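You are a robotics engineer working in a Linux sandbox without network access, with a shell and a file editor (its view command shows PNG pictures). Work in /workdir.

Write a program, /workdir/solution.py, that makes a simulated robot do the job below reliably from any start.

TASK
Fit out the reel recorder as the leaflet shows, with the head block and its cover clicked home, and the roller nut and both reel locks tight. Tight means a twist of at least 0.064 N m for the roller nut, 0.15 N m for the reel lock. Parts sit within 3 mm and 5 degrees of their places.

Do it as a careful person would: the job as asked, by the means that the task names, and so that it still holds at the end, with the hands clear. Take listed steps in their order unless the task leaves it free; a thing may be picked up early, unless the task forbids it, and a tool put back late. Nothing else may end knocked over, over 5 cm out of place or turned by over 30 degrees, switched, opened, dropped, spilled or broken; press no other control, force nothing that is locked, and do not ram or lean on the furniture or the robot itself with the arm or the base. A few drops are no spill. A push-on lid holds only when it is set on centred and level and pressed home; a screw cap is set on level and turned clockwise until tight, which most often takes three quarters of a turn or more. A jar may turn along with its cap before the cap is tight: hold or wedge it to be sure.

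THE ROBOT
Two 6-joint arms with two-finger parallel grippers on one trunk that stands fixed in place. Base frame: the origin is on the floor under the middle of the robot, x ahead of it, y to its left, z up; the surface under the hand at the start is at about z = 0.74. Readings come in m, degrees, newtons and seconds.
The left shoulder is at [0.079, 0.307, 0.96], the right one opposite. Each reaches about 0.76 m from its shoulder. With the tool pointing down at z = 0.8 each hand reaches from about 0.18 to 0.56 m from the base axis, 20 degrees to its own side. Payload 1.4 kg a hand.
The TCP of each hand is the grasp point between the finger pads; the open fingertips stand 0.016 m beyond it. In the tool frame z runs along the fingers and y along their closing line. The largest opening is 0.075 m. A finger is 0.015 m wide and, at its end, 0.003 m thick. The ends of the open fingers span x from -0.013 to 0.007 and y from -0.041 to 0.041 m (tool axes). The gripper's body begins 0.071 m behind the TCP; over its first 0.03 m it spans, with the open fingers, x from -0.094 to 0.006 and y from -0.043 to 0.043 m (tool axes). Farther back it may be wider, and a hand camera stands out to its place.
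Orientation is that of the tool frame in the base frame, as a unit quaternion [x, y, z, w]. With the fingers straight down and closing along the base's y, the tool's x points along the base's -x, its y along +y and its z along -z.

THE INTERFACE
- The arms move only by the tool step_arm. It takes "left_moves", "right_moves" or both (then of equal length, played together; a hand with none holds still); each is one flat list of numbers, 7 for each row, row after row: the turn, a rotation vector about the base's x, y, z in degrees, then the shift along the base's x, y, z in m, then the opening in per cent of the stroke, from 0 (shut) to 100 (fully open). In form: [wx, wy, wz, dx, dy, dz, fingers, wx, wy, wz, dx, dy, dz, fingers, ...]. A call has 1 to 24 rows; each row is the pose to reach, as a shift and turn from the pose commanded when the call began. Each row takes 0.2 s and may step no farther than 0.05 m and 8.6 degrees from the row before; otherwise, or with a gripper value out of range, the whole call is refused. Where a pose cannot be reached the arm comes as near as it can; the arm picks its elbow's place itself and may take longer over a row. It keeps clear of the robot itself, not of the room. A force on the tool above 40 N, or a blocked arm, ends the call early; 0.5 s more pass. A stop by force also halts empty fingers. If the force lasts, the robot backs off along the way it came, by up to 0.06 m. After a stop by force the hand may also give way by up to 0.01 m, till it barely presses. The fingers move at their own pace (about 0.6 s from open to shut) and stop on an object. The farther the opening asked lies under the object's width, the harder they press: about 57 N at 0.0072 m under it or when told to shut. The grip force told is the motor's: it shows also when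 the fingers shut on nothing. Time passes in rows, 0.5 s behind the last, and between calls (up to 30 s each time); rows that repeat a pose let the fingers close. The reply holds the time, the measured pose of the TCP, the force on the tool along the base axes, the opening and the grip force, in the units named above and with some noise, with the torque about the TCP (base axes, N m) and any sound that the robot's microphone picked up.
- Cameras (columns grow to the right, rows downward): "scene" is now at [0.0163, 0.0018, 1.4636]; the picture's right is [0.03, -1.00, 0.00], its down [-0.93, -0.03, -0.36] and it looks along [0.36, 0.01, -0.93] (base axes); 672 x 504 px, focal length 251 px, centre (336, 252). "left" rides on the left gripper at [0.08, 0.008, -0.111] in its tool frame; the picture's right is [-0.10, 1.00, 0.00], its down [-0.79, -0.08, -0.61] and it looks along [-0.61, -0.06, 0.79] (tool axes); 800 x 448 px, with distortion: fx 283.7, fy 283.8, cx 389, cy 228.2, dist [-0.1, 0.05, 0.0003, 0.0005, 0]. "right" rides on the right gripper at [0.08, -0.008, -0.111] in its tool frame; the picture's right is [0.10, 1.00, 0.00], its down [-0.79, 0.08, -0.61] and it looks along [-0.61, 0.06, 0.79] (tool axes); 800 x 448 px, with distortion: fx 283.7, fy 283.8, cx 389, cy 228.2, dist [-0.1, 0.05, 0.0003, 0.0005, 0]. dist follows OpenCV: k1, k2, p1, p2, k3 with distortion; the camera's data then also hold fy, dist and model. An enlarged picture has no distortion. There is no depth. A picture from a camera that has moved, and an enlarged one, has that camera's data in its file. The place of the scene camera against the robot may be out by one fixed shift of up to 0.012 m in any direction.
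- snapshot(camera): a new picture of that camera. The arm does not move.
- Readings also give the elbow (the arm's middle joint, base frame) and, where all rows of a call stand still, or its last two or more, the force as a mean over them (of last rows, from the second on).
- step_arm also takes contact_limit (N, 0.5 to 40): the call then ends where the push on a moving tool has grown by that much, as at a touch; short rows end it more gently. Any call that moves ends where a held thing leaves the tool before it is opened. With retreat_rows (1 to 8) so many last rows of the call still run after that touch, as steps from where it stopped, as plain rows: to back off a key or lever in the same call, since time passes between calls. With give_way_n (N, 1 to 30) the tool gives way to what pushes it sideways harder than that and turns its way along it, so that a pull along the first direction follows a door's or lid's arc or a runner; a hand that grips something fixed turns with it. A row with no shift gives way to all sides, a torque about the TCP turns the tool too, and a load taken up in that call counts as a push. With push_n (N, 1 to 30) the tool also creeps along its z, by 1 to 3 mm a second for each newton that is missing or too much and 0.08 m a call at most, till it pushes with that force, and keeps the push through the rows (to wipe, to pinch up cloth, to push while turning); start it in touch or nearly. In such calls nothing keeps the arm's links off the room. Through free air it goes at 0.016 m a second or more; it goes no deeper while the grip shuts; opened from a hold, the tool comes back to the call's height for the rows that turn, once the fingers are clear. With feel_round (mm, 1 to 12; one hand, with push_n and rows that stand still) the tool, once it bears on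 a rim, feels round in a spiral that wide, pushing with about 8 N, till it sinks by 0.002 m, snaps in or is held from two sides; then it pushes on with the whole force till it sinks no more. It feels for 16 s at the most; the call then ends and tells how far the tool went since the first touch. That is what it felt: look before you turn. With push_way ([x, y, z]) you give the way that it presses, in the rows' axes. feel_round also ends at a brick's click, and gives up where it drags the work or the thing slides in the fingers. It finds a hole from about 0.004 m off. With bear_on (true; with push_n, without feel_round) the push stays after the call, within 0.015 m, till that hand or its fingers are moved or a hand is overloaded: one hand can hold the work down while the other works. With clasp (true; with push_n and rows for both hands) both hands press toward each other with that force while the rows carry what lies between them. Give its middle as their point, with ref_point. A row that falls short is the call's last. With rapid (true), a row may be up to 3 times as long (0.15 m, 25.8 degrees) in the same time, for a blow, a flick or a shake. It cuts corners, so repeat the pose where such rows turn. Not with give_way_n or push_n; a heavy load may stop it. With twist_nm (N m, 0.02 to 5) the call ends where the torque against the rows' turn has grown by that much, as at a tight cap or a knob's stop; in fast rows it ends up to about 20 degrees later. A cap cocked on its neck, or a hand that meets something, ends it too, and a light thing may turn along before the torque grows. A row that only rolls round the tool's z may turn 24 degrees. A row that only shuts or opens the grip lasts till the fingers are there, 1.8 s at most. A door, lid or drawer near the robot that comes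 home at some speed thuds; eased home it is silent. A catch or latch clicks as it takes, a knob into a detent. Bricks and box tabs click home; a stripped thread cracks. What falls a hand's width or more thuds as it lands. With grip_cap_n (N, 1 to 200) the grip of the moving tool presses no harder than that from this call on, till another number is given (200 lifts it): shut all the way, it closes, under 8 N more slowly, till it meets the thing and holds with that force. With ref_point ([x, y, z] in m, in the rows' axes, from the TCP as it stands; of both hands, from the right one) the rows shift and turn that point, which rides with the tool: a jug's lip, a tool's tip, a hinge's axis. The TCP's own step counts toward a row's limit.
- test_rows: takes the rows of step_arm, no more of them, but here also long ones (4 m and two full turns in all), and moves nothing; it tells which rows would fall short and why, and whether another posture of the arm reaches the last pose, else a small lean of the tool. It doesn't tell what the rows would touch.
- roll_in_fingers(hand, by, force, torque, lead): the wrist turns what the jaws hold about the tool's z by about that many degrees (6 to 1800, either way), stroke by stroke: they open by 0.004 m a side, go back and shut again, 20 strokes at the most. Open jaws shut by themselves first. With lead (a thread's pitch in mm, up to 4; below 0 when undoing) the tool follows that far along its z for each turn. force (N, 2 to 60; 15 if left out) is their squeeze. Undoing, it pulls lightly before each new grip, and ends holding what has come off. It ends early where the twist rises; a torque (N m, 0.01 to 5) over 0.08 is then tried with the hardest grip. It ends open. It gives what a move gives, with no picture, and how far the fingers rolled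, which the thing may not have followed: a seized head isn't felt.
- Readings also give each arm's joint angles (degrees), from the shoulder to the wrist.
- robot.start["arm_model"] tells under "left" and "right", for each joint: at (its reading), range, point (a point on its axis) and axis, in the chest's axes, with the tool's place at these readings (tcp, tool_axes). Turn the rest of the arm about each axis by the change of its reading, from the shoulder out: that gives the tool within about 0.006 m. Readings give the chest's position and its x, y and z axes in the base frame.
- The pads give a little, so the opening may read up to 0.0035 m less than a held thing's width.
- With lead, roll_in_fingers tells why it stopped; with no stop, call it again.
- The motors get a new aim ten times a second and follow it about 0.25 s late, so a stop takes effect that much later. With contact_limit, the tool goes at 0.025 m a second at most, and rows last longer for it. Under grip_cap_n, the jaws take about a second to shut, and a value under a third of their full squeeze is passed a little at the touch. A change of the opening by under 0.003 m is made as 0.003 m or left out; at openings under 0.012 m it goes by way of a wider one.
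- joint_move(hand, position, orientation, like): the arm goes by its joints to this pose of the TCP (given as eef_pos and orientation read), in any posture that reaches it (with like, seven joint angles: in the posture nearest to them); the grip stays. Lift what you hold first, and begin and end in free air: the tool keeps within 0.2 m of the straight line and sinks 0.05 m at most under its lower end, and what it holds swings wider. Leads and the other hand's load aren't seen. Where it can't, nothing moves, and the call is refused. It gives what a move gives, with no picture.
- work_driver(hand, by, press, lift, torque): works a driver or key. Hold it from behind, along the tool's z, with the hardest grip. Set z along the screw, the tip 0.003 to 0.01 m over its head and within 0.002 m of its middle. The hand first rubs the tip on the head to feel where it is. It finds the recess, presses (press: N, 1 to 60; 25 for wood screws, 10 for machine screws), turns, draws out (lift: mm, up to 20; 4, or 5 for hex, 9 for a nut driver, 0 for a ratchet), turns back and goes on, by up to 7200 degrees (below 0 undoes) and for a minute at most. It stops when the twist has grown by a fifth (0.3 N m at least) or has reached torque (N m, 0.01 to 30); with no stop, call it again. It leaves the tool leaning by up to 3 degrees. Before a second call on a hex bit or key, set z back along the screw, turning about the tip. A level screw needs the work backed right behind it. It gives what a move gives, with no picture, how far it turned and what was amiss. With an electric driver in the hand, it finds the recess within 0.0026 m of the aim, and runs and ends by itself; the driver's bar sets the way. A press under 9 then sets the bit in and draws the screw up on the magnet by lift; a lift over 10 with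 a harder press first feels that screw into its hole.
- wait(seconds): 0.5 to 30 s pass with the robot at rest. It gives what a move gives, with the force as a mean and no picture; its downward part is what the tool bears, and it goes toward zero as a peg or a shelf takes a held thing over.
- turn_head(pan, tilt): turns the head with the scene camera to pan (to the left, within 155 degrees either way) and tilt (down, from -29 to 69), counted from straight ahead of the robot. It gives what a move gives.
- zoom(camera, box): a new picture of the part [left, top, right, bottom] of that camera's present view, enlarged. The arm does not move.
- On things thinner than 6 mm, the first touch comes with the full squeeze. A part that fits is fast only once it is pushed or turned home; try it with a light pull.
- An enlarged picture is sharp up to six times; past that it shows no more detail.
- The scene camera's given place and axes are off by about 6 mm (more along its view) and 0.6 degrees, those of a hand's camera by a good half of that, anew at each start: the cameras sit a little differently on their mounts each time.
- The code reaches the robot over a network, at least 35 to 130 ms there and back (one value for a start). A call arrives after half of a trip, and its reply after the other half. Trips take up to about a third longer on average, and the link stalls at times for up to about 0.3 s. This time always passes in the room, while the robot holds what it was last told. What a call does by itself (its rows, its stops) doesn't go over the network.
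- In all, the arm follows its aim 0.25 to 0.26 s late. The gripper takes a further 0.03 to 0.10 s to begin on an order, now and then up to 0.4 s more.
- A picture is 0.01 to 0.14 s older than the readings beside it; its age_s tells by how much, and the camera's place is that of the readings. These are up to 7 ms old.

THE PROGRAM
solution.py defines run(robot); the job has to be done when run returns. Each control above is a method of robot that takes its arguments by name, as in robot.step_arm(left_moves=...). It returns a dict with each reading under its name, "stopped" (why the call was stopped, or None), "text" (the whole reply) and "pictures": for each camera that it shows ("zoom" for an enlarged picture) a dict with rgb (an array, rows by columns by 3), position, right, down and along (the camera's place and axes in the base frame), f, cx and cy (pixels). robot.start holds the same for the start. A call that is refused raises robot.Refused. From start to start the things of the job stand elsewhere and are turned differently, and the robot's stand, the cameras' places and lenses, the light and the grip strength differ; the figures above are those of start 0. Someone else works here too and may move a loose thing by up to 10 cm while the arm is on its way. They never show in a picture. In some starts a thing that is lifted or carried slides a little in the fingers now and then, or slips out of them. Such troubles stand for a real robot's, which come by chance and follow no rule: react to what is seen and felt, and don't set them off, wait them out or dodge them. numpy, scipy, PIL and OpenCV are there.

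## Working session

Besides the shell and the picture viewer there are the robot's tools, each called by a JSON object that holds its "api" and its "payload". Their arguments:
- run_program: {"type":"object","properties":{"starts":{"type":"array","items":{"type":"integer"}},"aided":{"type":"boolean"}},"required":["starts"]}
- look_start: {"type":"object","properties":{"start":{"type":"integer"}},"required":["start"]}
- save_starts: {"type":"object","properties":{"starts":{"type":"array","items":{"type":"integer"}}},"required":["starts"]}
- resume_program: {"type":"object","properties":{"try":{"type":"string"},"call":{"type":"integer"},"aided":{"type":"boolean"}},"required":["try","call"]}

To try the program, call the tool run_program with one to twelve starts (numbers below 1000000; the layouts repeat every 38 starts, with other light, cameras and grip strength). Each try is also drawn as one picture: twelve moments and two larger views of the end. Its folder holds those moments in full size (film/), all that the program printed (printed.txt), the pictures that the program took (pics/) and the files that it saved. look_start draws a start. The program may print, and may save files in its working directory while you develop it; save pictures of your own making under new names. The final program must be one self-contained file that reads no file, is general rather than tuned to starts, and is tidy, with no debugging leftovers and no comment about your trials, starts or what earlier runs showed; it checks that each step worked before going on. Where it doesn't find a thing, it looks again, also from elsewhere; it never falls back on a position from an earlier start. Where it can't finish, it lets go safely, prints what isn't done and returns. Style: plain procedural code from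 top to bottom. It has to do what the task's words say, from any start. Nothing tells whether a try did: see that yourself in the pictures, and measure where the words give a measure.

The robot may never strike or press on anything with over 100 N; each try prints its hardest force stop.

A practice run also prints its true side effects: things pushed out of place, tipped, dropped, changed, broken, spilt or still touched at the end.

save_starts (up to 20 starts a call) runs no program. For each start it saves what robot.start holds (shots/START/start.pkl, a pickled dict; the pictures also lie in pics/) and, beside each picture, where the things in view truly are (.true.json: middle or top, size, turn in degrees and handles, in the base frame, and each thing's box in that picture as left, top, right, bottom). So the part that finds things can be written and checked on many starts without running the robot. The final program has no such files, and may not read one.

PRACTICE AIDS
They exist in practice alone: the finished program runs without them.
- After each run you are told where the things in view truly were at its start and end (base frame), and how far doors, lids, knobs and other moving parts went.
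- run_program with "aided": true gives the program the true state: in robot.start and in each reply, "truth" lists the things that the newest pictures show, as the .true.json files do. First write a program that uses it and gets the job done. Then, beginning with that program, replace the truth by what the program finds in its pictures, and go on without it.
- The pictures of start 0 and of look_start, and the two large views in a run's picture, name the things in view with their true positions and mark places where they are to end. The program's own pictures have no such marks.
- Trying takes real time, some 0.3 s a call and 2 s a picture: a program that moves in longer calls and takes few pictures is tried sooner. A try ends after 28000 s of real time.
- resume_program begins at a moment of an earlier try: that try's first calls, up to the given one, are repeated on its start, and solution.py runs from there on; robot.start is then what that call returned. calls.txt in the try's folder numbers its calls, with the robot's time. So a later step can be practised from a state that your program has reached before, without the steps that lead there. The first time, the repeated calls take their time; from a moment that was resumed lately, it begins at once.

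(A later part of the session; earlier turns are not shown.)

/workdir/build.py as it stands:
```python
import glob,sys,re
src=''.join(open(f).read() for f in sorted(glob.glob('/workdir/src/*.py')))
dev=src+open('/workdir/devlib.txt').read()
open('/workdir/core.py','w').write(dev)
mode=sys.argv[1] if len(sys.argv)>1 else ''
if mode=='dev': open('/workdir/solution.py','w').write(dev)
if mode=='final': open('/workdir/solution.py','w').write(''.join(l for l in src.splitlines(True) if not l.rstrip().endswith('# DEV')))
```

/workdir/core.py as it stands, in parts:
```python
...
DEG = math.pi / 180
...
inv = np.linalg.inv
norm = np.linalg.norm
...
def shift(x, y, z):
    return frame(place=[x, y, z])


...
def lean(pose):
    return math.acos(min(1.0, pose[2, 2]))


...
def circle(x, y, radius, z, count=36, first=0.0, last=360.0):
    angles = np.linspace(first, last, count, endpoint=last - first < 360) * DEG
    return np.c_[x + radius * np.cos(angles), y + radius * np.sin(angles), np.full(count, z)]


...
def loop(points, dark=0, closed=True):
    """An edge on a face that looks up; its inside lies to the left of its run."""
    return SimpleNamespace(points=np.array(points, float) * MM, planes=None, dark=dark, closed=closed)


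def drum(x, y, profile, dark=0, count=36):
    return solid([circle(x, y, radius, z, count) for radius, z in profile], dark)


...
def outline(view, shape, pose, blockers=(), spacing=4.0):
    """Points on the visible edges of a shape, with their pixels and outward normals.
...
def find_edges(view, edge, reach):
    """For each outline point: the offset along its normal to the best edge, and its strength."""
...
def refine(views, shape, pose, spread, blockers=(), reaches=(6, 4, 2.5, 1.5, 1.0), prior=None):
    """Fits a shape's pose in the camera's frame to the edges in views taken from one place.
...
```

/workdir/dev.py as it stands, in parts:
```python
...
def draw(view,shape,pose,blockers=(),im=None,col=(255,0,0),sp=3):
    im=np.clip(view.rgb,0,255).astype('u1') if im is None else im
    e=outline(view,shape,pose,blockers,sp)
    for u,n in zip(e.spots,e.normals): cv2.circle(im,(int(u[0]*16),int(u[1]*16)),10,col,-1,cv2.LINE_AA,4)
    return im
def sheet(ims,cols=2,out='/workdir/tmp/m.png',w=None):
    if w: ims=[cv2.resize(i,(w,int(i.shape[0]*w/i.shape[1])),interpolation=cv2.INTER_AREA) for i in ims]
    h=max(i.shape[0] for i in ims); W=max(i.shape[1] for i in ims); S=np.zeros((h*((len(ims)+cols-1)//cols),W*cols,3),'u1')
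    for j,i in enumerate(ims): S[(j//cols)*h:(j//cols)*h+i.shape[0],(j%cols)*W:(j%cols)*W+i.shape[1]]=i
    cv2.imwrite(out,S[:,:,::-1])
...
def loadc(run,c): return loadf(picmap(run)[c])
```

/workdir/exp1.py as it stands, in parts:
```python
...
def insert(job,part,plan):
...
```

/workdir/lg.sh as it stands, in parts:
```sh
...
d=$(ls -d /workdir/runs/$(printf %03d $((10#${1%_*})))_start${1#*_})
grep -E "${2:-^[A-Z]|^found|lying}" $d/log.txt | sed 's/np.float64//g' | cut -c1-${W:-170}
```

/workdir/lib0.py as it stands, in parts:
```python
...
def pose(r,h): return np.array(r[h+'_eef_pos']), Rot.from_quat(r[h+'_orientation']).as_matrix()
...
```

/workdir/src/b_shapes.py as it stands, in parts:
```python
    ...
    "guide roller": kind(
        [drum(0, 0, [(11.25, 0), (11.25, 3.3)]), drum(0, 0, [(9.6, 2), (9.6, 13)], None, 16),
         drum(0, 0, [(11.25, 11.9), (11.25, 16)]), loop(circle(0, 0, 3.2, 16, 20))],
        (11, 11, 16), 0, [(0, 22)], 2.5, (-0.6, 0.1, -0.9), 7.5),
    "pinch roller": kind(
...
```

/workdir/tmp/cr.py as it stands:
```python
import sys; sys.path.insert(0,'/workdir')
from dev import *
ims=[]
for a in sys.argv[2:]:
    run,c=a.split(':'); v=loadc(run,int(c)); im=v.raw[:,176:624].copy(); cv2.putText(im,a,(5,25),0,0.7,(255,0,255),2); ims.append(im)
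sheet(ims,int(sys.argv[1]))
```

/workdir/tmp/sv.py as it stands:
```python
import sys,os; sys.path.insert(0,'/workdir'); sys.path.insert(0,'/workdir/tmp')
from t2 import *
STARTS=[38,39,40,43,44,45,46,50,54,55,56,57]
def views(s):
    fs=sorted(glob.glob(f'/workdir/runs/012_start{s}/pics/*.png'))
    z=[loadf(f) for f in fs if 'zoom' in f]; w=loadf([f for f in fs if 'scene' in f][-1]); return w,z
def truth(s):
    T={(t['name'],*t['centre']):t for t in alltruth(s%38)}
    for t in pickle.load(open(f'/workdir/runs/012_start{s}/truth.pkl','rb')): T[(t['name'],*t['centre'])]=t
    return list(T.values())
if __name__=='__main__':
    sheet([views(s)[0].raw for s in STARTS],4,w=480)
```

View /workdir/tmp/m.png

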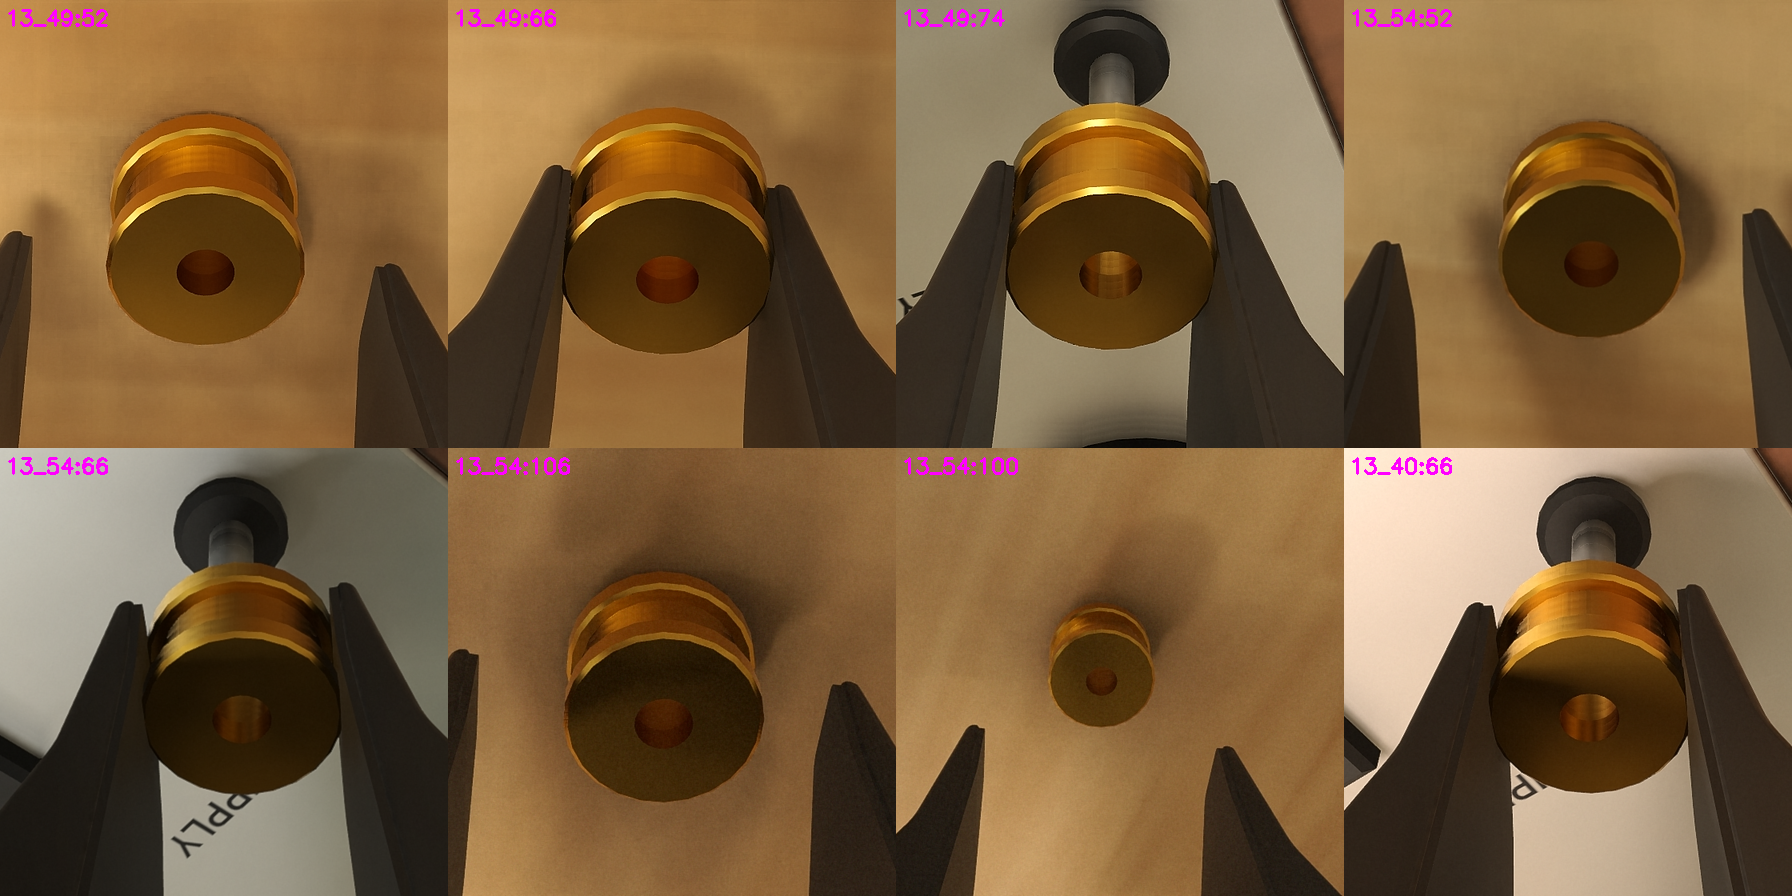

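```bash
cd /workdir && cat > tmp/gm.py <<'EOF'
import sys; sys.path.insert(0,'/workdir')
from dev import *
import core
def model(R=11.25,r=10.55,h=3.25,fl=3.0,b=0.7,b0=0.7,H=16,w=9.0):
    return [drum(0,0,[(R-b0,0),(R,b0),(R,fl-b)]),drum(0,0,[(w,2),(w,H-fl)],None,16),
            drum(0,0,[(R,H-fl+b0),(R,H-b)],None),loop(circle(0,0,r,H)),loop(circle(0,0,h,H,20)),loop(circle(0,0,R,fl-b))]
pics=['13_49:52','13_49:66','13_49:74','13_54:52','13_54:66','13_54:106','13_54:100','13_40:66']
top={'13_49:52':(205,272),'13_49:66':(219,280),'13_49:74':(214,275),'13_54:52':(247,263),'13_54:66':(241,271),'13_54:106':(215,275),'13_54:100':(205,233),'13_40:66':(245,270)}
def seed(v,a,width):
    u=np.array(top[a],float)+[176,0]; ray=np.r_[(u-v.centre)/v.focal,1]; d=0.021*v.focal[0]/width
    P=inv(v.pose); P[:3,3]=ray*d; return P@shift(0,0,-0.016)
if __name__=='__main__':
  ims=[]
  for a in pics:
    run,c=a.split(':'); v=loadc(run,int(c)); shape=model(); out=[]
    for k in (0.95,1,1.05):
        g=seed(v,a,(103 if c=='100' else 195)*k)
        f=refine([v],shape,g,[0.004]*3+[0.05,0.05,1e-4],(),(4,3,2,1.5,1,0.6,0.4)); out.append(f)
    print(a,[(round(f.share,2),round(norm(f.pose[:3,3])*1000,1),round(lean(v.pose@f.pose)/DEG,1)) for f in out])
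    f=max(out,key=lambda f:f.share)
    im=draw(v,shape,f.pose,im=v.raw.copy(),sp=7); u=top[a]; ims.append(cv2.resize(im[u[1]-180:u[1]+100,u[0]+176-120:u[0]+176+120],None,fx=2,fy=2,interpolation=cv2.INTER_CUBIC))
  sheet(ims,4)
EOF
python3 tmp/gm.py | sed 's/np.float64//g'
```

```text
13_49:52 [((0.7), (161.5), 0.9), ((0.75), (156.8), 2.1), ((0.67), (153.6), 2.0)]
13_49:66 [((0.65), (157.2), 2.5), ((0.72), (156.4), 2.6), ((0.79), (148.4), 2.5)]
13_49:74 [((0.65), (157.0), 6.9), ((0.79), (148.3), 3.0), ((0.79), (148.3), 3.1)]
13_54:52 [((0.84), (165.8), 1.5), ((0.82), (165.5), 1.6), ((0.64), (162.5), 1.1)]
13_54:66 [((0.8), (151.1), 0.8), ((0.8), (151.1), 0.8), ((0.72), (147.1), 1.7)]
13_54:106 [((0.81), (157.2), 4.2), ((0.88), (151.4), 0.3), ((0.88), (151.4), 0.3)]
13_54:100 [((0.89), (190.3), 3.8), ((0.86), (186.2), 0.2), ((0.87), (186.1), 0.1)]
13_40:66 [((0.79), (142.9), 3.5), ((0.78), (142.8), 3.4), ((0.77), (139.3), 0.7)]
```

View /workdir/tmp/m.png

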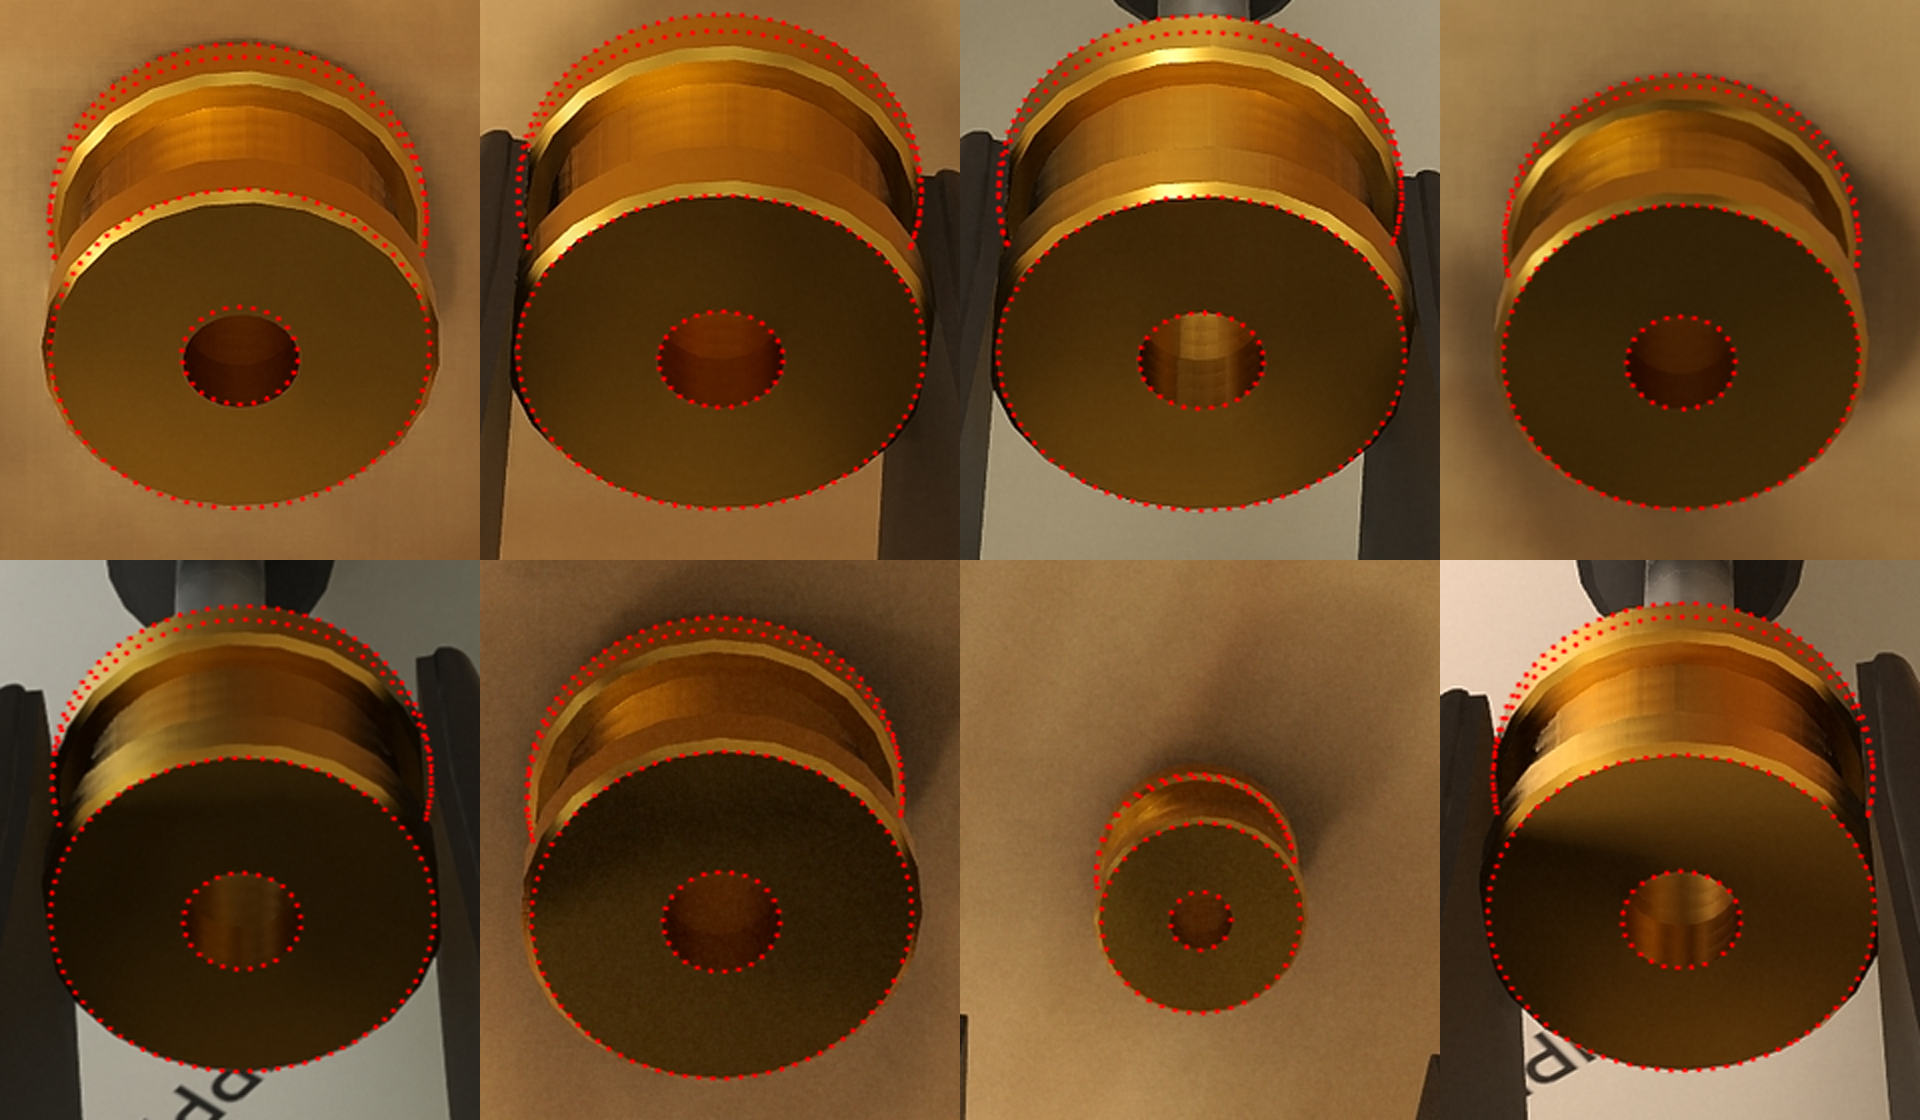

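```bash
cd /workdir && cat > tmp/gm2.py <<'EOF'
import sys; sys.path.insert(0,'/workdir'); sys.path.insert(0,'/workdir/tmp')
from dev import *
from gm import pics,top,seed
def model(p):
    R,r,h,fl,b,b0=p; H=16
    return [drum(0,0,[(R,b0),(R,fl-b)]),drum(0,0,[(9,2),(9,H-fl)],None,16),drum(0,0,[(R,H-fl+b),(R,H-b)],None),
            loop(circle(0,0,r,H),1),loop(circle(0,0,h,H,20)),loop(circle(0,0,r,fl),1)]
V=[]
for a in pics:
    run,c=a.split(':'); v=loadc(run,int(c)); 
    arm=SimpleNamespace(mount=None)
    V.append((a,v,seed(v,a,(103 if c=='100' else 195))))
def run(p,poses,reaches=(1.5,1,0.6,0.4)):
    return [refine([v],model(p),g,[0.01]*3+[0.05,0.05,1e-4],(),reaches) for (a,v,_),g in zip(V,poses)]
p=np.array([11.25,10.55,3.25,4.0,0.6,0.6])
fits=run(p,[g for a,v,g in V],(4,3,2,1.5,1,0.6,0.4))
print([round(f.share,2) for f in fits])
for it in range(2):
  for i,st in enumerate([0.08,0.08,0.05,0.15,0.2,0.2]):
    res=[]
    for d in (-2,-1,0,1,2):
        q=p.copy(); q[i]+=d*st; res.append(np.mean([f.share for f in run(q,[f.pose for f in fits],(0.6,0.4))]))
    p[i]+=(np.argmax(res)-2)*st; fits=run(p,[f.pose for f in fits]); print(i,np.array(res)*100,p)
ims=[]
for (a,v,g) in V:
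    out=[]
    for k in (0.94,0.97,1,1.03,1.06):
        G=g.copy(); G[:3,3]*=k
        out.append(refine([v],model(p),G,[0.004]*3+[0.05,0.05,1e-4],(),(4,3,2,1.5,1,0.6,0.4)))
    print(a,[(round(f.share,2),round(norm(f.pose[:3,3])*1000,1),round(lean(v.pose@f.pose)/DEG,1)) for f in out])
    f=max(out,key=lambda f:f.share)
    im=draw(v,model(p),f.pose,im=v.raw.copy(),sp=7); u=top[a]; ims.append(cv2.resize(im[u[1]-180:u[1]+100,u[0]+176-120:u[0]+176+120],None,fx=2,fy=2,interpolation=cv2.INTER_CUBIC))
sheet(ims,4,w=400)
EOF
python3 tmp/gm2.py | sed 's/np.float64//g'
```

```text
[(0.93), (0.89), (0.89), (0.97), (0.79), (0.97), (0.9), (0.84)]
0 [90.53 90.47 89.85 87.5  77.47] [11.09 10.55  3.25  4.    0.6   0.6 ]
1 [90.02 90.69 90.44 90.09 89.84] [11.09 10.47  3.25  4.    0.6   0.6 ]
2 [90.68 90.35 90.29 90.65 90.69] [11.09 10.47  3.35  4.    0.6   0.6 ]
3 [90.19 89.98 90.74 90.71 90.48] [11.09 10.47  3.35  4.    0.6   0.6 ]
4 [90.66 90.53 90.73 90.44 90.54] [11.09 10.47  3.35  4.    0.6   0.6 ]
5 [88.12 91.12 90.7  90.23 90.22] [11.09 10.47  3.35  4.    0.6   0.4 ]
0 [90.69 91.09 91.26 89.55 81.06] [11.09 10.47  3.35  4.    0.6   0.4 ]
1 [79.1  88.32 91.34 90.84 90.72] [11.09 10.47  3.35  4.    0.6   0.4 ]
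2 [91.21 91.37 91.29 89.49 85.06] [11.09 10.47  3.3   4.    0.6   0.4 ]
3 [90.91 91.11 91.33 90.26 86.99] [11.09 10.47  3.3   4.    0.6   0.4 ]
4 [91.07 91.03 91.33 91.13 90.9 ] [11.09 10.47  3.3   4.    0.6   0.4 ]
5 [84.37 88.03 91.33 90.75 90.51] [11.09 10.47  3.3   4.    0.6   0.4 ]
13_49:52 [((0.94), (156.0), 2.2), ((0.94), (156.2), 2.2), ((0.94), (156.3), 2.2), ((0.93), (156.4), 2.3), ((0.93), (156.6), 2.2)]
13_49:66 [((0.92), (148.0), 2.6), ((0.93), (148.0), 2.5), ((0.93), (148.0), 2.5), ((0.56), (157.3), 2.9), ((0.56), (157.7), 3.0)]
13_49:74 [((0.91), (147.8), 3.1), ((0.91), (147.8), 3.1), ((0.91), (147.9), 3.1), ((0.91), (147.9), 3.2), ((0.92), (148.0), 3.2)]
13_54:52 [((0.52), (152.5), 7.3), ((0.57), (158.2), 4.7), ((0.98), (164.9), 1.1), ((0.98), (164.9), 1.1), ((0.98), (165.0), 1.1)]
13_54:66 [((0.8), (150.2), 0.9), ((0.8), (150.3), 0.9), ((0.79), (150.3), 0.9), ((0.79), (150.3), 0.9), ((0.79), (150.4), 0.9)]
13_54:106 [((0.97), (150.2), 0.3), ((0.97), (150.2), 0.3), ((0.97), (150.2), 0.3), ((0.97), (150.2), 0.3), ((0.97), (150.2), 0.3)]
13_54:100 [((0.91), (184.0), 0.4), ((0.91), (184.1), 0.4), ((0.91), (184.3), 0.4), ((0.92), (184.5), 0.3), ((0.92), (184.6), 0.3)]
13_40:66 [((0.85), (142.2), 3.6), ((0.85), (142.3), 3.6), ((0.85), (142.3), 3.6), ((0.86), (142.3), 3.6), ((0.86), (142.4), 3.6)]
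```

```bash
cd /workdir && python3 - <<'EOF'
import re
s=open('src/b_shapes.py').read()
old=s[s.index('        [drum(0, 0, [(11.25, 0), (11.25, 3.3)])'):s.index('        (11, 11, 16), 0, [(0, 22)]')]
new='''        [drum(0, 0, [(11.1, 0.4), (11.1, 3.4)]), drum(0, 0, [(9, 2), (9, 12)], None, 16), drum(0, 0, [(11.1, 12.5), (11.1, 15.4)], None),
         loop(circle(0, 0, 10.5, 16), 1), loop(circle(0, 0, 10.5, 4), 1), loop(circle(0, 0, 3.3, 16, 20))],
'''
open('src/b_shapes.py','w').write(s.replace(old,new))
EOF
python3 build.py; ls runs; cat tmp/sv4.py; for r in runs/01[01]_*; do echo $r; grep -E "zoom|lying|held" $r/log.txt | cut -c1-90 | head -14; done
```

```text
001_start0
003_start0
004_start0
005_start0
006_start0
006_start3
006_start9
007_start0
007_start3
007_start9
008_start14
008_start16
009_start14
009_start16
010_start10
010_start13
011_start10
011_start16
011_start8
012_start38
012_start39
012_start40
012_start43
012_start44
012_start45
012_start46
012_start50
012_start54
012_start55
012_start56
012_start57
013_start40
013_start49
013_start51
013_start54
from sv import *
import core
def test(s,verbose):
    core.note=print if verbose else lambda *a:None
    w,z=views(s); T=truth(s); t0=time.time()
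    job=SimpleNamespace(table=0.74,recorder=None,parts=[]); top=top_view(job,[w]+z)
    rec=[t for t in T if t['name']=='reel recorder'][0]; R=upright(*rec['centre'][:2],0.81,rec['yaw']*DEG)
    job.recorder=find_recorder(job,w); job.leaflet=find_leaflet(job,w)
    print(s,'rec',tw(inv(R)@job.recorder),'leaflet',tw(job.leaflet)[[0,1,5]],round(time.time()-t0,1))
    off=(job.recorder-R)[:2,3]; TT=true_things(T); o=[]
    for n in KINDS:
        F=sorted([(a,c) for a,b,c in find_parts(job,top,KINDS[n])],key=lambda x:-x[0]); txt=n[-6:]
        for sc,P in F:
            d=[(norm((P-Q)[:2,3]-off),wrap(heading(P)-heading(Q),KINDS[n].period or 1e-9)) for m,Q in TT if m==n]
            e,a=min(d) if d else (9,0)
            txt+=f' {sc:.2f}'+(f'[{e*1e3:.0f},{a/DEG:.0f}]' if e<0.03 else '')
        o.append(txt)
    print('  ',' | '.join(o),round(time.time()-t0,1))
    im=draw(w,LEAFLET,inv(w.pose)@job.leaflet); return draw(w,DECK,inv(w.pose)@job.recorder,im=im)
if __name__=='__main__':
    S=[int(a) for a in sys.argv[1:]]
    sheet([test(s,bool(S)) for s in S or STARTS],4,w=500)
runs/010_start10
  pic 10 (call 31) zoom {'camera': 'left', 'box': [238, 80, 521, 238]}
  lying guide roller 0.89 149 [ -7.2  -11.38   1.08   0.19  -0.38  -0.  ] z 0.741078418881
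  pic 12 (call 35) zoom {'camera': 'left', 'box': [299, 146, 466, 239]}
  lying guide roller 0.8 313 [-1.71  0.73  1.21  0.6  -0.8   0.  ] z 0.7422932494056541
  pic 14 (call 43) zoom {'camera': 'left', 'box': [305, 167, 465, 256]}
  held 0.93 254 [ 0.11 -1.73 -0.82  0.67 -1.58 -0.  ] [0.06 0.17 0.14 0.24 0.27 0.01]
  pic 16 (call 47) zoom {'camera': 'left', 'box': [304, 168, 464, 257]}
  held 0.91 257 [ 0.08  0.15  0.11  0.19 -0.36  0.  ] [0.06 0.16 0.13 0.22 0.28 0.01]
  pic 18 (call 53) zoom {'camera': 'left', 'box': [304, 168, 464, 257]}
  held 0.89 254 [-0.11 -0.03 -0.03  0.05  0.65 -0.  ] [0.06 0.16 0.13 0.22 0.29 0.01]
  pic 20 (call 58) zoom {'camera': 'left', 'box': [304, 168, 464, 257]}
  held 0.9 254 [-0.   -0.01 -0.01 -0.04  0.03 -0.  ] [0.06 0.16 0.13 0.22 0.28 0.01]
  pic 22 (call 61) zoom {'camera': 'left', 'box': [304, 168, 464, 257]}
  held 0.91 254 [ 0.01  0.    0.01 -0.01 -0.03  0.  ] [0.06 0.17 0.13 0.23 0.28 0.01]
runs/010_start13
  pic 10 (call 34) zoom {'camera': 'right', 'box': [251, 94, 520, 245]}
  lying guide roller 0.05 152 [  7.92 -18.63  -0.13  -0.     0.     0.  ] z 0.739874163773
  pic 12 (call 37) zoom {'camera': 'right', 'box': [296, 143, 463, 237]}
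  lying guide roller 0.04 307 [-2.63  2.09  0.01 -0.01  0.01  0.  ] z 0.7398804357314722
[39 t68 r send3] p [ 218.68 -448.65  756.98] lag [-0.35  0.73  0.4  -0.38  0.55 -0.35] F [
  pic 14 (call 44) zoom {'camera': 'right', 'box': [296, 167, 461, 260]}
  held 0.09 156 [-3.39 -0.98 -0.62  0.26  0.66 -0.  ] [0.31 1.29 2.43 1.78 1.38 0.01]
  pic 16 (call 49) zoom {'camera': 'right', 'box': [289, 168, 453, 260]}
  held 0.11 117 [-2.37 -4.12  0.9   0.31  0.61  0.  ] [0.29 1.85 2.44 2.32 2.02 0.01]
  pic 18 (call 53) zoom {'camera': 'right', 'box': [285, 176, 446, 266]}
  held 0.09 122 [-0.28  0.11 -0.06 -0.   -0.13 -0.  ] [0.7  1.55 2.45 2.83 2.73 0.01]
  pic 20 (call 60) zoom {'camera': 'right', 'box': [284, 176, 445, 266]}
  held 0.06 129 [-0.59  0.39 -0.42 -0.5  -0.07 -0.  ] [0.68 1.51 2.41 1.11 2.73 0.01]
  pic 22 (call 69) zoom {'camera': 'right', 'box': [283, 174, 444, 265]}
runs/011_start10
  pic 10 (call 31) zoom {'camera': 'left', 'box': [233, 99, 507, 253]}
  lying pinch roller 0.93 184 [-7.45 -6.93  6.31  0.01  0.15 -0.  ] z 0.7463069975195872
  pic 12 (call 34) zoom {'camera': 'left', 'box': [294, 152, 470, 250]}
  lying pinch roller 0.81 347 [-2.03 -1.05  0.52  0.24 -0.42  0.  ] z 0.7468229294250519
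  pic 14 (call 42) zoom {'camera': 'left', 'box': [300, 166, 469, 261]}
  held 0.81 323 [ 0.23 -1.43 -0.93  0.27 -0.91  0.  ] [0.05 0.12 0.14 0.3  0.35 0.01]
  pic 16 (call 47) zoom {'camera': 'left', 'box': [301, 168, 468, 261]}
  held 0.79 327 [-0.02  0.06  0.05  0.62  0.29 -0.  ] [0.05 0.13 0.14 0.35 0.33 0.01]
  pic 18 (call 51) zoom {'camera': 'left', 'box': [301, 168, 468, 261]}
  held 0.82 328 [ 0.01 -0.12 -0.11 -0.61 -0.29 -0.  ] [0.05 0.12 0.14 0.3  0.37 0.01]
  pic 20 (call 64) zoom {'camera': 'left', 'box': [301, 168, 468, 261]}
  held 0.75 329 [ 0.02  0.12  1.15  1.26 -0.63 -0.  ] [0.05 0.13 0.14 0.31 0.3  0.01]
  pic 22 (call 69) zoom {'camera': 'left', 'box': [275, 124, 494, 247]}
  pic 25 (call 74) zoom {'camera': 'left', 'box': [261, 105, 520, 250]}
runs/011_start16
  pic 10 (call 32) zoom {'camera': 'left', 'box': [240, 97, 516, 252]}
  lying pinch roller 0.98 189 [-0.07  1.66  3.92  0.18  0.24  0.  ] z 0.7439195037449292
  pic 12 (call 36) zoom {'camera': 'left', 'box': [284, 142, 471, 247]}
  lying pinch roller 0.82 341 [ 1.58 -1.26  1.23  0.66 -0.19 -0.  ] z 0.7451466724152795
  pic 14 (call 44) zoom {'camera': 'left', 'box': [289, 161, 464, 259]}
  held 0.85 323 [ 0.15 -1.29 -1.27  2.67 -0.57  0.  ] [0.04 0.11 0.12 0.28 0.27 0.01]
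  pic 16 (call 49) zoom {'camera': 'left', 'box': [292, 163, 463, 259]}
  held 0.78 329 [-0.01 -0.28 -0.29 -0.84 -0.54 -0.  ] [0.05 0.13 0.14 0.32 0.28 0.01]
  pic 18 (call 53) zoom {'camera': 'left', 'box': [292, 163, 462, 259]}
  held 0.78 329 [ 0.03  0.1   0.11  0.16 -0.   -0.  ] [0.05 0.12 0.13 0.35 0.29 0.01]
  pic 20 (call 64) zoom {'camera': 'left', 'box': [292, 163, 462, 259]}
  held 0.76 333 [-0.07  0.18  0.16  0.67  1.2   0.  ] [0.05 0.12 0.14 0.31 0.29 0.01]
  pic 22 (call 69) zoom {'camera': 'left', 'box': [267, 114, 486, 237]}
  pic 25 (call 76) zoom {'camera': 'right', 'box': [262, 95, 517, 238]}
runs/011_start8
  pic 10 (call 33) zoom {'camera': 'left', 'box': [238, 92, 502, 240]}
  lying pinch roller 1.0 179 [  8.09 -18.2    4.59   0.09  -0.05   0.  ] z 0.7445931816319
  pic 12 (call 36) zoom {'camera': 'left', 'box': [285, 148, 456, 244]}
  lying pinch roller 0.84 346 [ 1.17  0.99  3.06  0.35 -0.05 -0.  ] z 0.747656825750001
  pic 14 (call 43) zoom {'camera': 'left', 'box': [291, 168, 455, 260]}
  held 0.81 323 [-0.02  0.82 -4.26  0.99  1.21 -0.  ] [0.05 0.13 0.15 0.34 0.32 0.01]
  pic 16 (call 48) zoom {'camera': 'left', 'box': [292, 163, 455, 254]}
  held 0.85 323 [ 0.1   0.06  0.04  0.56 -1.16  0.  ] [0.06 0.14 0.16 0.38 0.35 0.01]
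  pic 18 (call 52) zoom {'camera': 'left', 'box': [292, 163, 454, 254]}
  held 0.8 325 [-0.04 -0.09 -0.08 -0.57  0.84  0.  ] [0.05 0.12 0.14 0.33 0.31 0.01]
  pic 20 (call 65) zoom {'camera': 'left', 'box': [292, 163, 455, 254]}
  held 0.84 323 [ 0.07  0.11  0.1   0.4  -1.22  0.  ] [0.05 0.13 0.15 0.37 0.31 0.01]
  pic 22 (call 69) zoom {'camera': 'left', 'box': [293, 163, 453, 254]}
  held 0.8 322 [ 0.01 -0.2  -0.2  -0.66 -0.19  0.  ] [0.06 0.14 0.16 0.38 0.34 0.01]
```

```bash
cd /workdir && for r in runs/011_start16 runs/011_start8 runs/010_start10 runs/011_start10; do echo $r; grep -E "zoom|lying|held" $r/log.txt | awk '/zoom/{c=$4} /lying/{print c,$1,$2,$3,$4,$NF} /held/{print c,$1,$2}' | tr -d ')' | tr '\n' ';' | cut -c1-1300; echo; done
```

```text
runs/011_start16
32 lying pinch roller 0.98 0.7439195037449292;36 lying pinch roller 0.82 0.7451466724152795;44 held 0.85;49 held 0.78;53 held 0.78;64 held 0.76;76 lying roller nut 0.86 0.7409012680000986;79 lying roller nut 0.87 0.7409628196824686;86 held 0.78;90 held 0.78;94 held 0.81;103 held 0.87;336 lying blue reel 0.95 0.739027152364789;340 lying blue reel 0.81 0.7390424117637462;348 held 0.76;352 held 0.78;356 held 0.75;367 held 0.77;371 held 0.78;383 held 0.78;387 held 0.78;400 held 0.79;404 held 0.78;416 held 0.76;425 held 0.37;437 lying reel lock 0.45 0.744755496210247;440 lying reel lock 0.02 0.7448591711129117;455 held 0.28;459 held 0.69;463 held 0.68;482 held 0.67;486 held 0.69;500 held 0.71;500 [621 t1185;500 STROKE 14;

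runs/011_start8
33 lying pinch roller 1.0 0.7445931816319902;36 lying pinch roller 0.84 0.747656825750001;43 held 0.81;48 held 0.85;52 held 0.8;65 held 0.84;69 held 0.8;79 held 0.79;91 lying roller nut 0.86 0.7384261737398585;94 lying roller nut 0.93 0.7380416470238892;101 held 0.78;105 held 0.73;109 held 0.74;122 held 0.79;126 held 0.78;138 held 0.81;142 held 0.76;154 held 0.76;158 held 0.79;171 held 0.79;173 held 0.8;173 [196 t293;173 STROKE 3;343 lying blue reel 0.94 0.7411615201148538;346 lying blue reel 0.9 0.7408488641621555;353 held 0.83;357 held 0.8;361 held 0.81;375 held 0.82;379 held 0.8;392 held 0.82;396 held 0.81;409 held 0.82;413 held 0.82;427 held 0.8;436 held 0.49;447 lying reel lock 0.75 0.7517899907476058;458 lying reel lock 0.74 0.7530618686041229;473 held 0.67;478 held 0.7;482 held 0.7;501 held 0.7;505 held 0.68;521 held 0.69;525 held 0.68;544 held 0.67;548 held 0.68;567 held 0.67;569 held 0.69;

runs/010_start10
31 lying guide roller 0.89 0.7410784188812953;35 lying guide roller 0.8 0.7422932494056541;43 held 0.93;47 held 0.91;53 held 0.89;58 held 0.9;61 held 0.91;69 held 0.86;73 held 0.91;84 held 0.92;94 held 0.91;97 held 0.87;100 held 0.89;107 held 0.88;119 lying guide roller 0.8 0.7385253422281385;122 lying guide roller 0.81 0.7366655027811171;132 held 0.88;137 held 0.91;147 held 0.97;150 held 0.97;156 held 0.97;160 held 0.97;164 held 0.98;172 held 0.97;179 held 0.92;185 held 0.96;188 held 0.96;195 held 0.89;207 lying head block 1.0 0.7433228210294219;217 lying head block 0.31 0.7440122370517924;232 held 0.97;237 held 0.93;247 held 0.93;256 held 0.93;262 held 0.94;270 held 0.93;278 held 0.92;289 lying head cover 0.9 0.7496222385117475;292 lying head cover 0.88 0.7496377919656068;307 held 0.64;311 held 0.75;322 held 0.75;326 held 0.75;330 held 0.75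;334 held 0.75;342 held 0.74;352 lying pinch roller 0.94 0.7451608537846588;356 lying pinch roller 0.87 0.7469664354631009;363 held 0.79;368 held 0.83;373 held 0.8;378 held 0.79;386 held 0.78;392 held 0.8;396 held 0.81;401 held 0.83;408 held 0.82;413 held 0.83;418 held 0.77;425 held 0.82;435 lying roller nut 0.59 0.7420598327906933;439 lying roller nut 0.8 0.7490656328876586;447 held 0.74;451 held 0.79;457 held 0.8;462 held 0.77;466 held 0.78

runs/011_start10
31 lying pinch roller 0.93 0.7463069975195872;34 lying pinch roller 0.81 0.7468229294250519;42 held 0.81;47 held 0.79;51 held 0.82;64 held 0.75;74 lying roller nut 0.64 0.7419381361410473;77 lying roller nut 0.77 0.7497252598253012;84 held 0.76;88 held 0.77;92 held 0.77;105 held 0.86;109 held 0.79;118 held 0.86;131 lying blue reel 0.92 0.7391848953938213;137 lying blue reel 0.86 0.7390991484313595;152 held 0.79;157 held 0.78;161 held 0.79;182 held 0.76;193 lying reel lock 0.48 0.7431436799012989;196 lying reel lock 0.71 0.7519195418890952;204 held 0.66;209 held 0.6;213 held 0.55;232 held 0.6;236 held 0.54;244 held 0.6;
```

```bash
cd /workdir && python3 tmp/cr.py 4 11_8:36 11_8:48 11_16:36 11_16:49 11_8:94 11_8:105 11_10:77 11_10:88 11_8:458 11_8:478 11_10:196 11_16:459
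```

```text
(no output)
```

View /workdir/tmp/m.png

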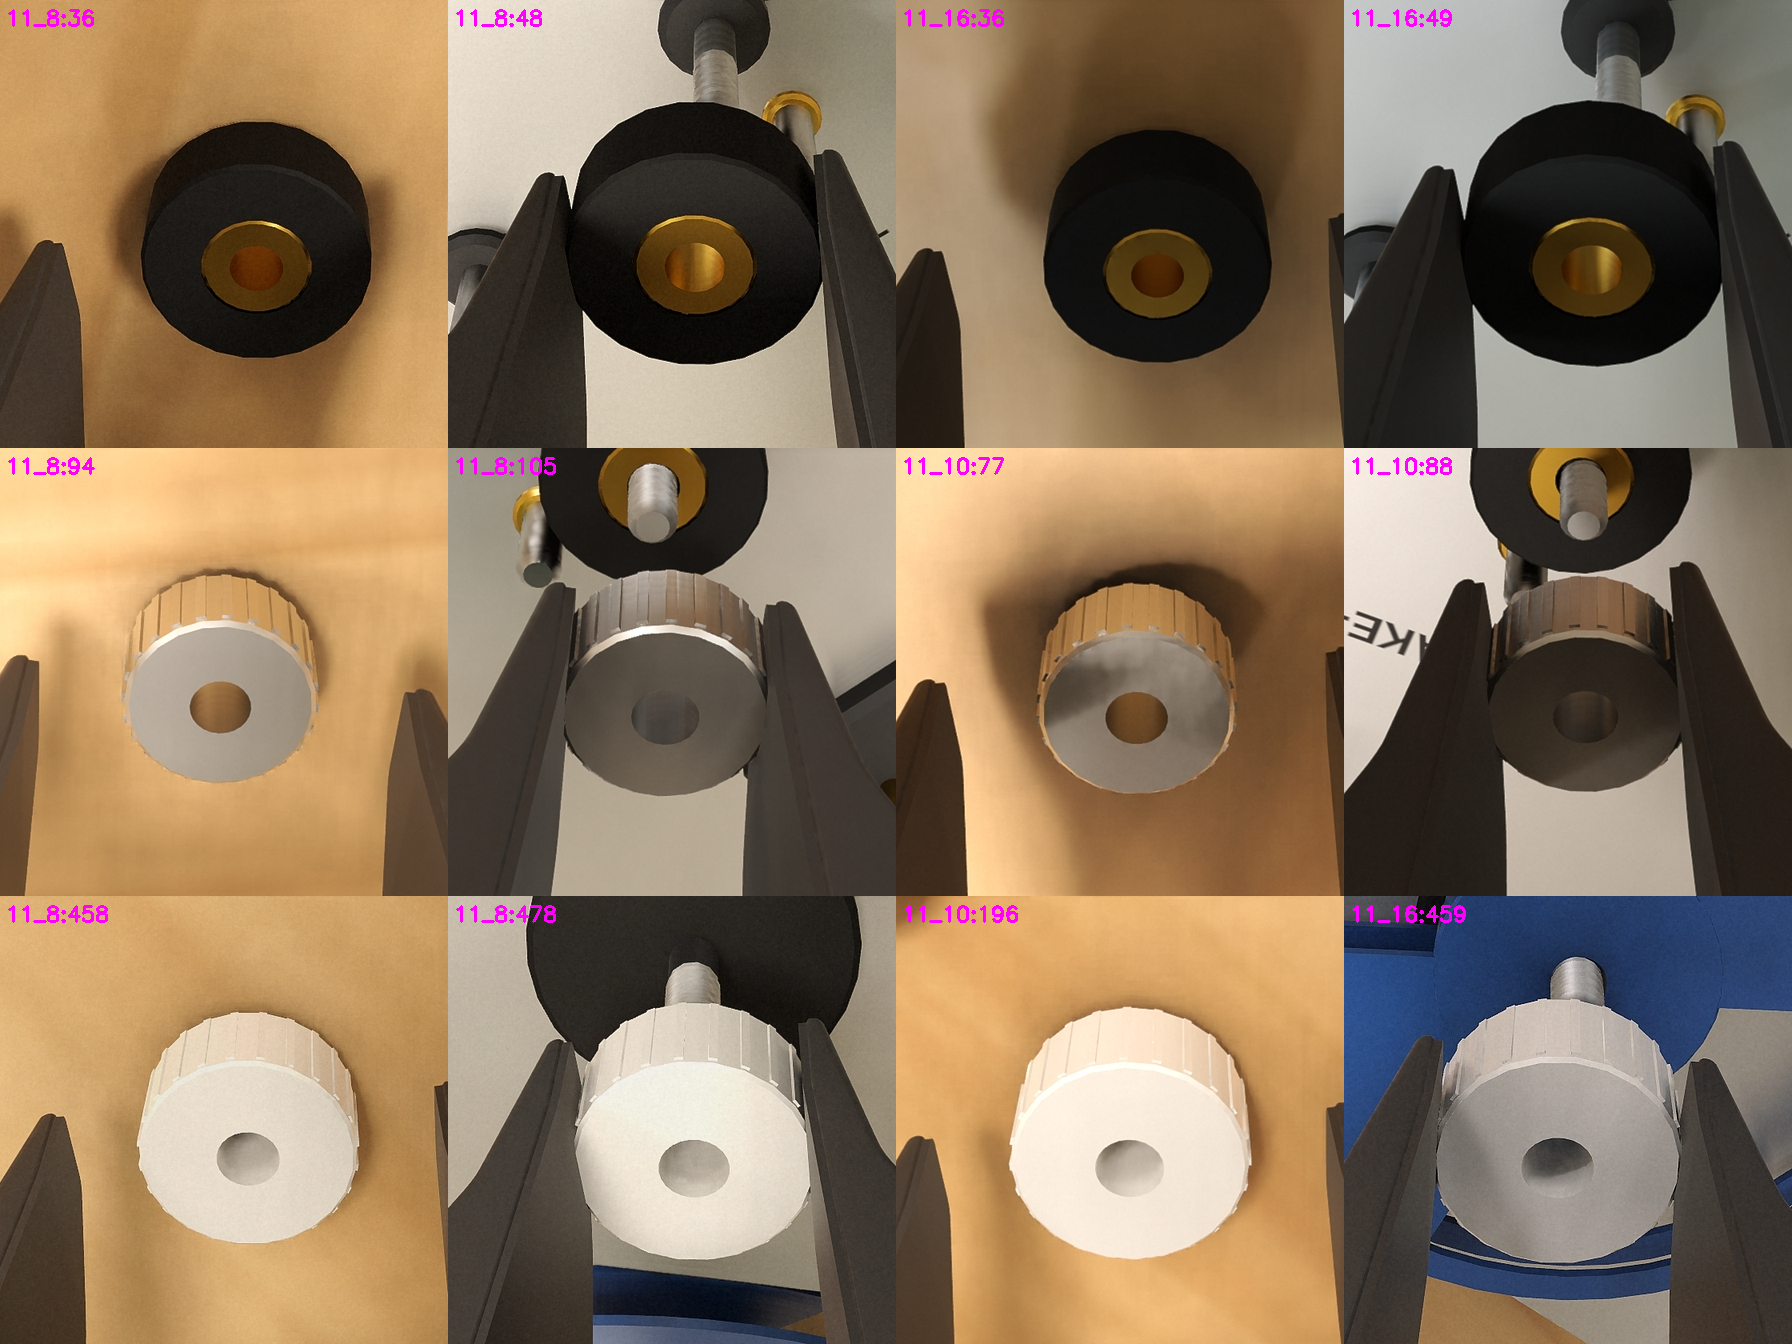

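```bash
cd /workdir && cat > tmp/gm3.py <<'EOF'
import sys; sys.path.insert(0,'/workdir')
from dev import *
SETS={
 'pinch':(12,28,[('11_8:36',260,269,230),('11_8:48',247,267,247),('11_16:36',261,275,228),('11_16:49',248,269,255),('11_10:34',0,0,0),('11_10:47',0,0,0)][:4],
    lambda R,b,b0,rb,zb,h:[drum(0,0,[(R,b0),(R,12-b),(R-b,12)],1),loop(circle(0,0,rb,zb,24),-1),loop(circle(0,0,h,zb,20))],[14.1,0.5,0.4,6.7,12,3.3]),
 'nut':(14,20,[('11_8:94',220,259,195),('11_8:105',217,270,203),('11_10:77',240,269,200),('11_10:88',241,268,195)],
    lambda R,b,b0,r,h:[drum(0,0,[(R,b0),(R,14-b)]),loop(circle(0,0,r,14)),loop(circle(0,0,h,14,20))],[10.2,1.0,0.4,9.6,3.3]),
 'lock':(18,28.5,[('11_8:458',248,263,222),('11_8:478',246,272,235),('11_10:196',233,272,240),('11_16:459',213,272,243)],
    lambda R,b,b0,r,h:[drum(0,0,[(R,b0),(R,18-b)]),loop(circle(0,0,r,18),-1),loop(circle(0,0,h,18,20),1)],[14.2,1.0,0.4,13.6,4.3]),
 'guide':(16,21,[('13_49:52',205,272,195),('13_49:66',219,280,205),('13_49:74',214,275,205),('13_54:52',247,263,185),('13_54:106',215,275,197),('13_40:66',245,270,198)],
    lambda R,b0,r,fl,h:[drum(0,0,[(R,b0),(R,fl-.6)]),drum(0,0,[(9,2),(9,12)],None,16),drum(0,0,[(R,12.5),(R,15.4)],None),loop(circle(0,0,r,16),1),loop(circle(0,0,h,16,20)),loop(circle(0,0,r,fl),1)],[11.1,0.4,10.5,4,3.3]),
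}
def score(v,shape,pose):
    e=outline(v,shape,pose,v.hand); o,s=find_edges(v,e,2.5)
    return np.mean(np.tanh(np.maximum(s,0)/0.15)/(1+(o/0.8)**2))
ims=[]
for name in sys.argv[1:]:
    H,D,pics,model,p=SETS[name]; p=np.array(p,float); V=[]
    for a,x,y,w in pics:
        run,c=a.split(':'); v=loadc(run,int(c)); v.hand=[]; u=np.array([x+176.,y]); P=inv(v.pose); P[:3,3]=np.r_[(u-v.centre)/v.focal,1]*D*1e-3*v.focal[0]/w
        g=P@shift(0,0,-H*1e-3); out=[]
        for k in (0.96,1,1.04):
            G=g.copy(); G[:3,3]*=k; out.append(refine([v],model(*p),G,[0.004]*3+[0.05,0.05,1e-4],(),(4,3,2,1.5,1,0.6,0.4)))
        V.append([a,v,max(out,key=lambda f:f.share).pose,(x,y)])
    def ev(q,keep=False):
        s=[]
        for e in V:
            f=refine([e[1]],model(*q),e[2],[0.01]*3+[0.05,0.05,1e-4],(),(1,0.6,0.4)); s.append(score(e[1],model(*q),f.pose))
            if keep: e[2]=f.pose
        return np.mean(s)
    for st in (0.2,0.1,0.05):
        for i in range(len(p)):
            res=[ev(p+np.eye(len(p))[i]*d*st) for d in (-1,0,1)]; p[i]+=(np.argmax(res)-1)*st; ev(p,True)
        print(name,p,round(max(res),3))
    for a,v,g,u in V:
        out=[]
        for k in (0.95,1,1.05):
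            G=g.copy(); G[:3,3]*=k; out.append(refine([v],model(*p),G,[0.004]*3+[0.05,0.05,1e-4],(),(4,3,2,1.5,1,0.6,0.4)))
        print(a,[(round(f.share,2),round(norm(f.pose[:3,3])*1000,1),round(lean(v.pose@f.pose)/DEG,1)) for f in out], 'z %.1f'%((v.pose@g)[2,3]*1000))
        im=draw(v,model(*p),g,im=v.raw.copy(),sp=7); ims.append(cv2.resize(im[u[1]-180:u[1]+110,u[0]+176-135:u[0]+176+135],None,fx=1.7,fy=1.7,interpolation=cv2.INTER_CUBIC))
sheet(ims,4)
EOF
python3 tmp/gm3.py pinch nut lock | sed 's/np.float64//g'
```

```text
pinch [14.3  0.7  0.6  6.5 12.   3.3] 0.72
pinch [14.4  0.7  0.5  6.5 12.   3.3] 0.731
pinch [14.4   0.75  0.5   6.5  12.    3.35] 0.738
11_8:36 [((0.9), (172.5), 3.7), ((0.9), (172.5), 3.7), ((0.9), (172.5), 3.7)] z 741.1
11_8:48 [((0.81), (161.9), 4.9), ((0.81), (161.9), 4.9), ((0.8), (161.9), 4.9)] z 854.4
11_16:36 [((0.93), (159.5), 1.4), ((0.93), (159.5), 1.4), ((0.93), (159.5), 1.4)] z 749.3
11_16:49 [((0.81), (151.3), 1.9), ((0.81), (151.3), 1.9), ((0.81), (151.3), 1.9)] z 863.8
nut [10.2  1.   0.2  9.6  3.3] 0.428
nut [10.1  0.9  0.3  9.6  3.3] 0.438
nut [10.1   0.85  0.35  9.65  3.3 ] 0.443
11_8:94 [((0.83), (161.1), 5.5), ((0.76), (163.7), 7.3), ((0.76), (165.7), 4.4)] z 741.1
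11_8:105 [((0.71), (145.3), 1.0), ((0.73), (149.6), 3.9), ((0.73), (149.7), 3.9)] z 866.0
11_10:77 [((0.77), (152.6), 1.7), ((0.77), (154.1), 1.0), ((0.81), (156.9), 1.7)] z 755.4
11_10:88 [((0.81), (152.8), 1.6), ((0.72), (155.1), 2.4), ((0.71), (155.9), 2.3)] z 867.1
lock [14.2  1.   0.6 13.6  4.1] 0.425
lock [14.2  0.9  0.6 13.7  4.1] 0.431
lock [14.2   0.85  0.65 13.7   4.15] 0.437
11_8:458 [((0.74), (171.1), 4.4), ((0.73), (171.2), 4.4), ((0.72), (171.2), 4.4)] z 748.1
11_8:478 [((0.64), (162.2), 5.5), ((0.67), (162.6), 5.7), ((0.62), (164.7), 7.2)] z 851.6
11_10:196 [((0.73), (158.9), 3.0), ((0.72), (158.9), 3.0), ((0.72), (159.0), 3.0)] z 755.4
11_16:459 [((0.66), (157.0), 6.8), ((0.69), (156.3), 3.8), ((0.57), (159.9), 4.2)] z 866.1
```

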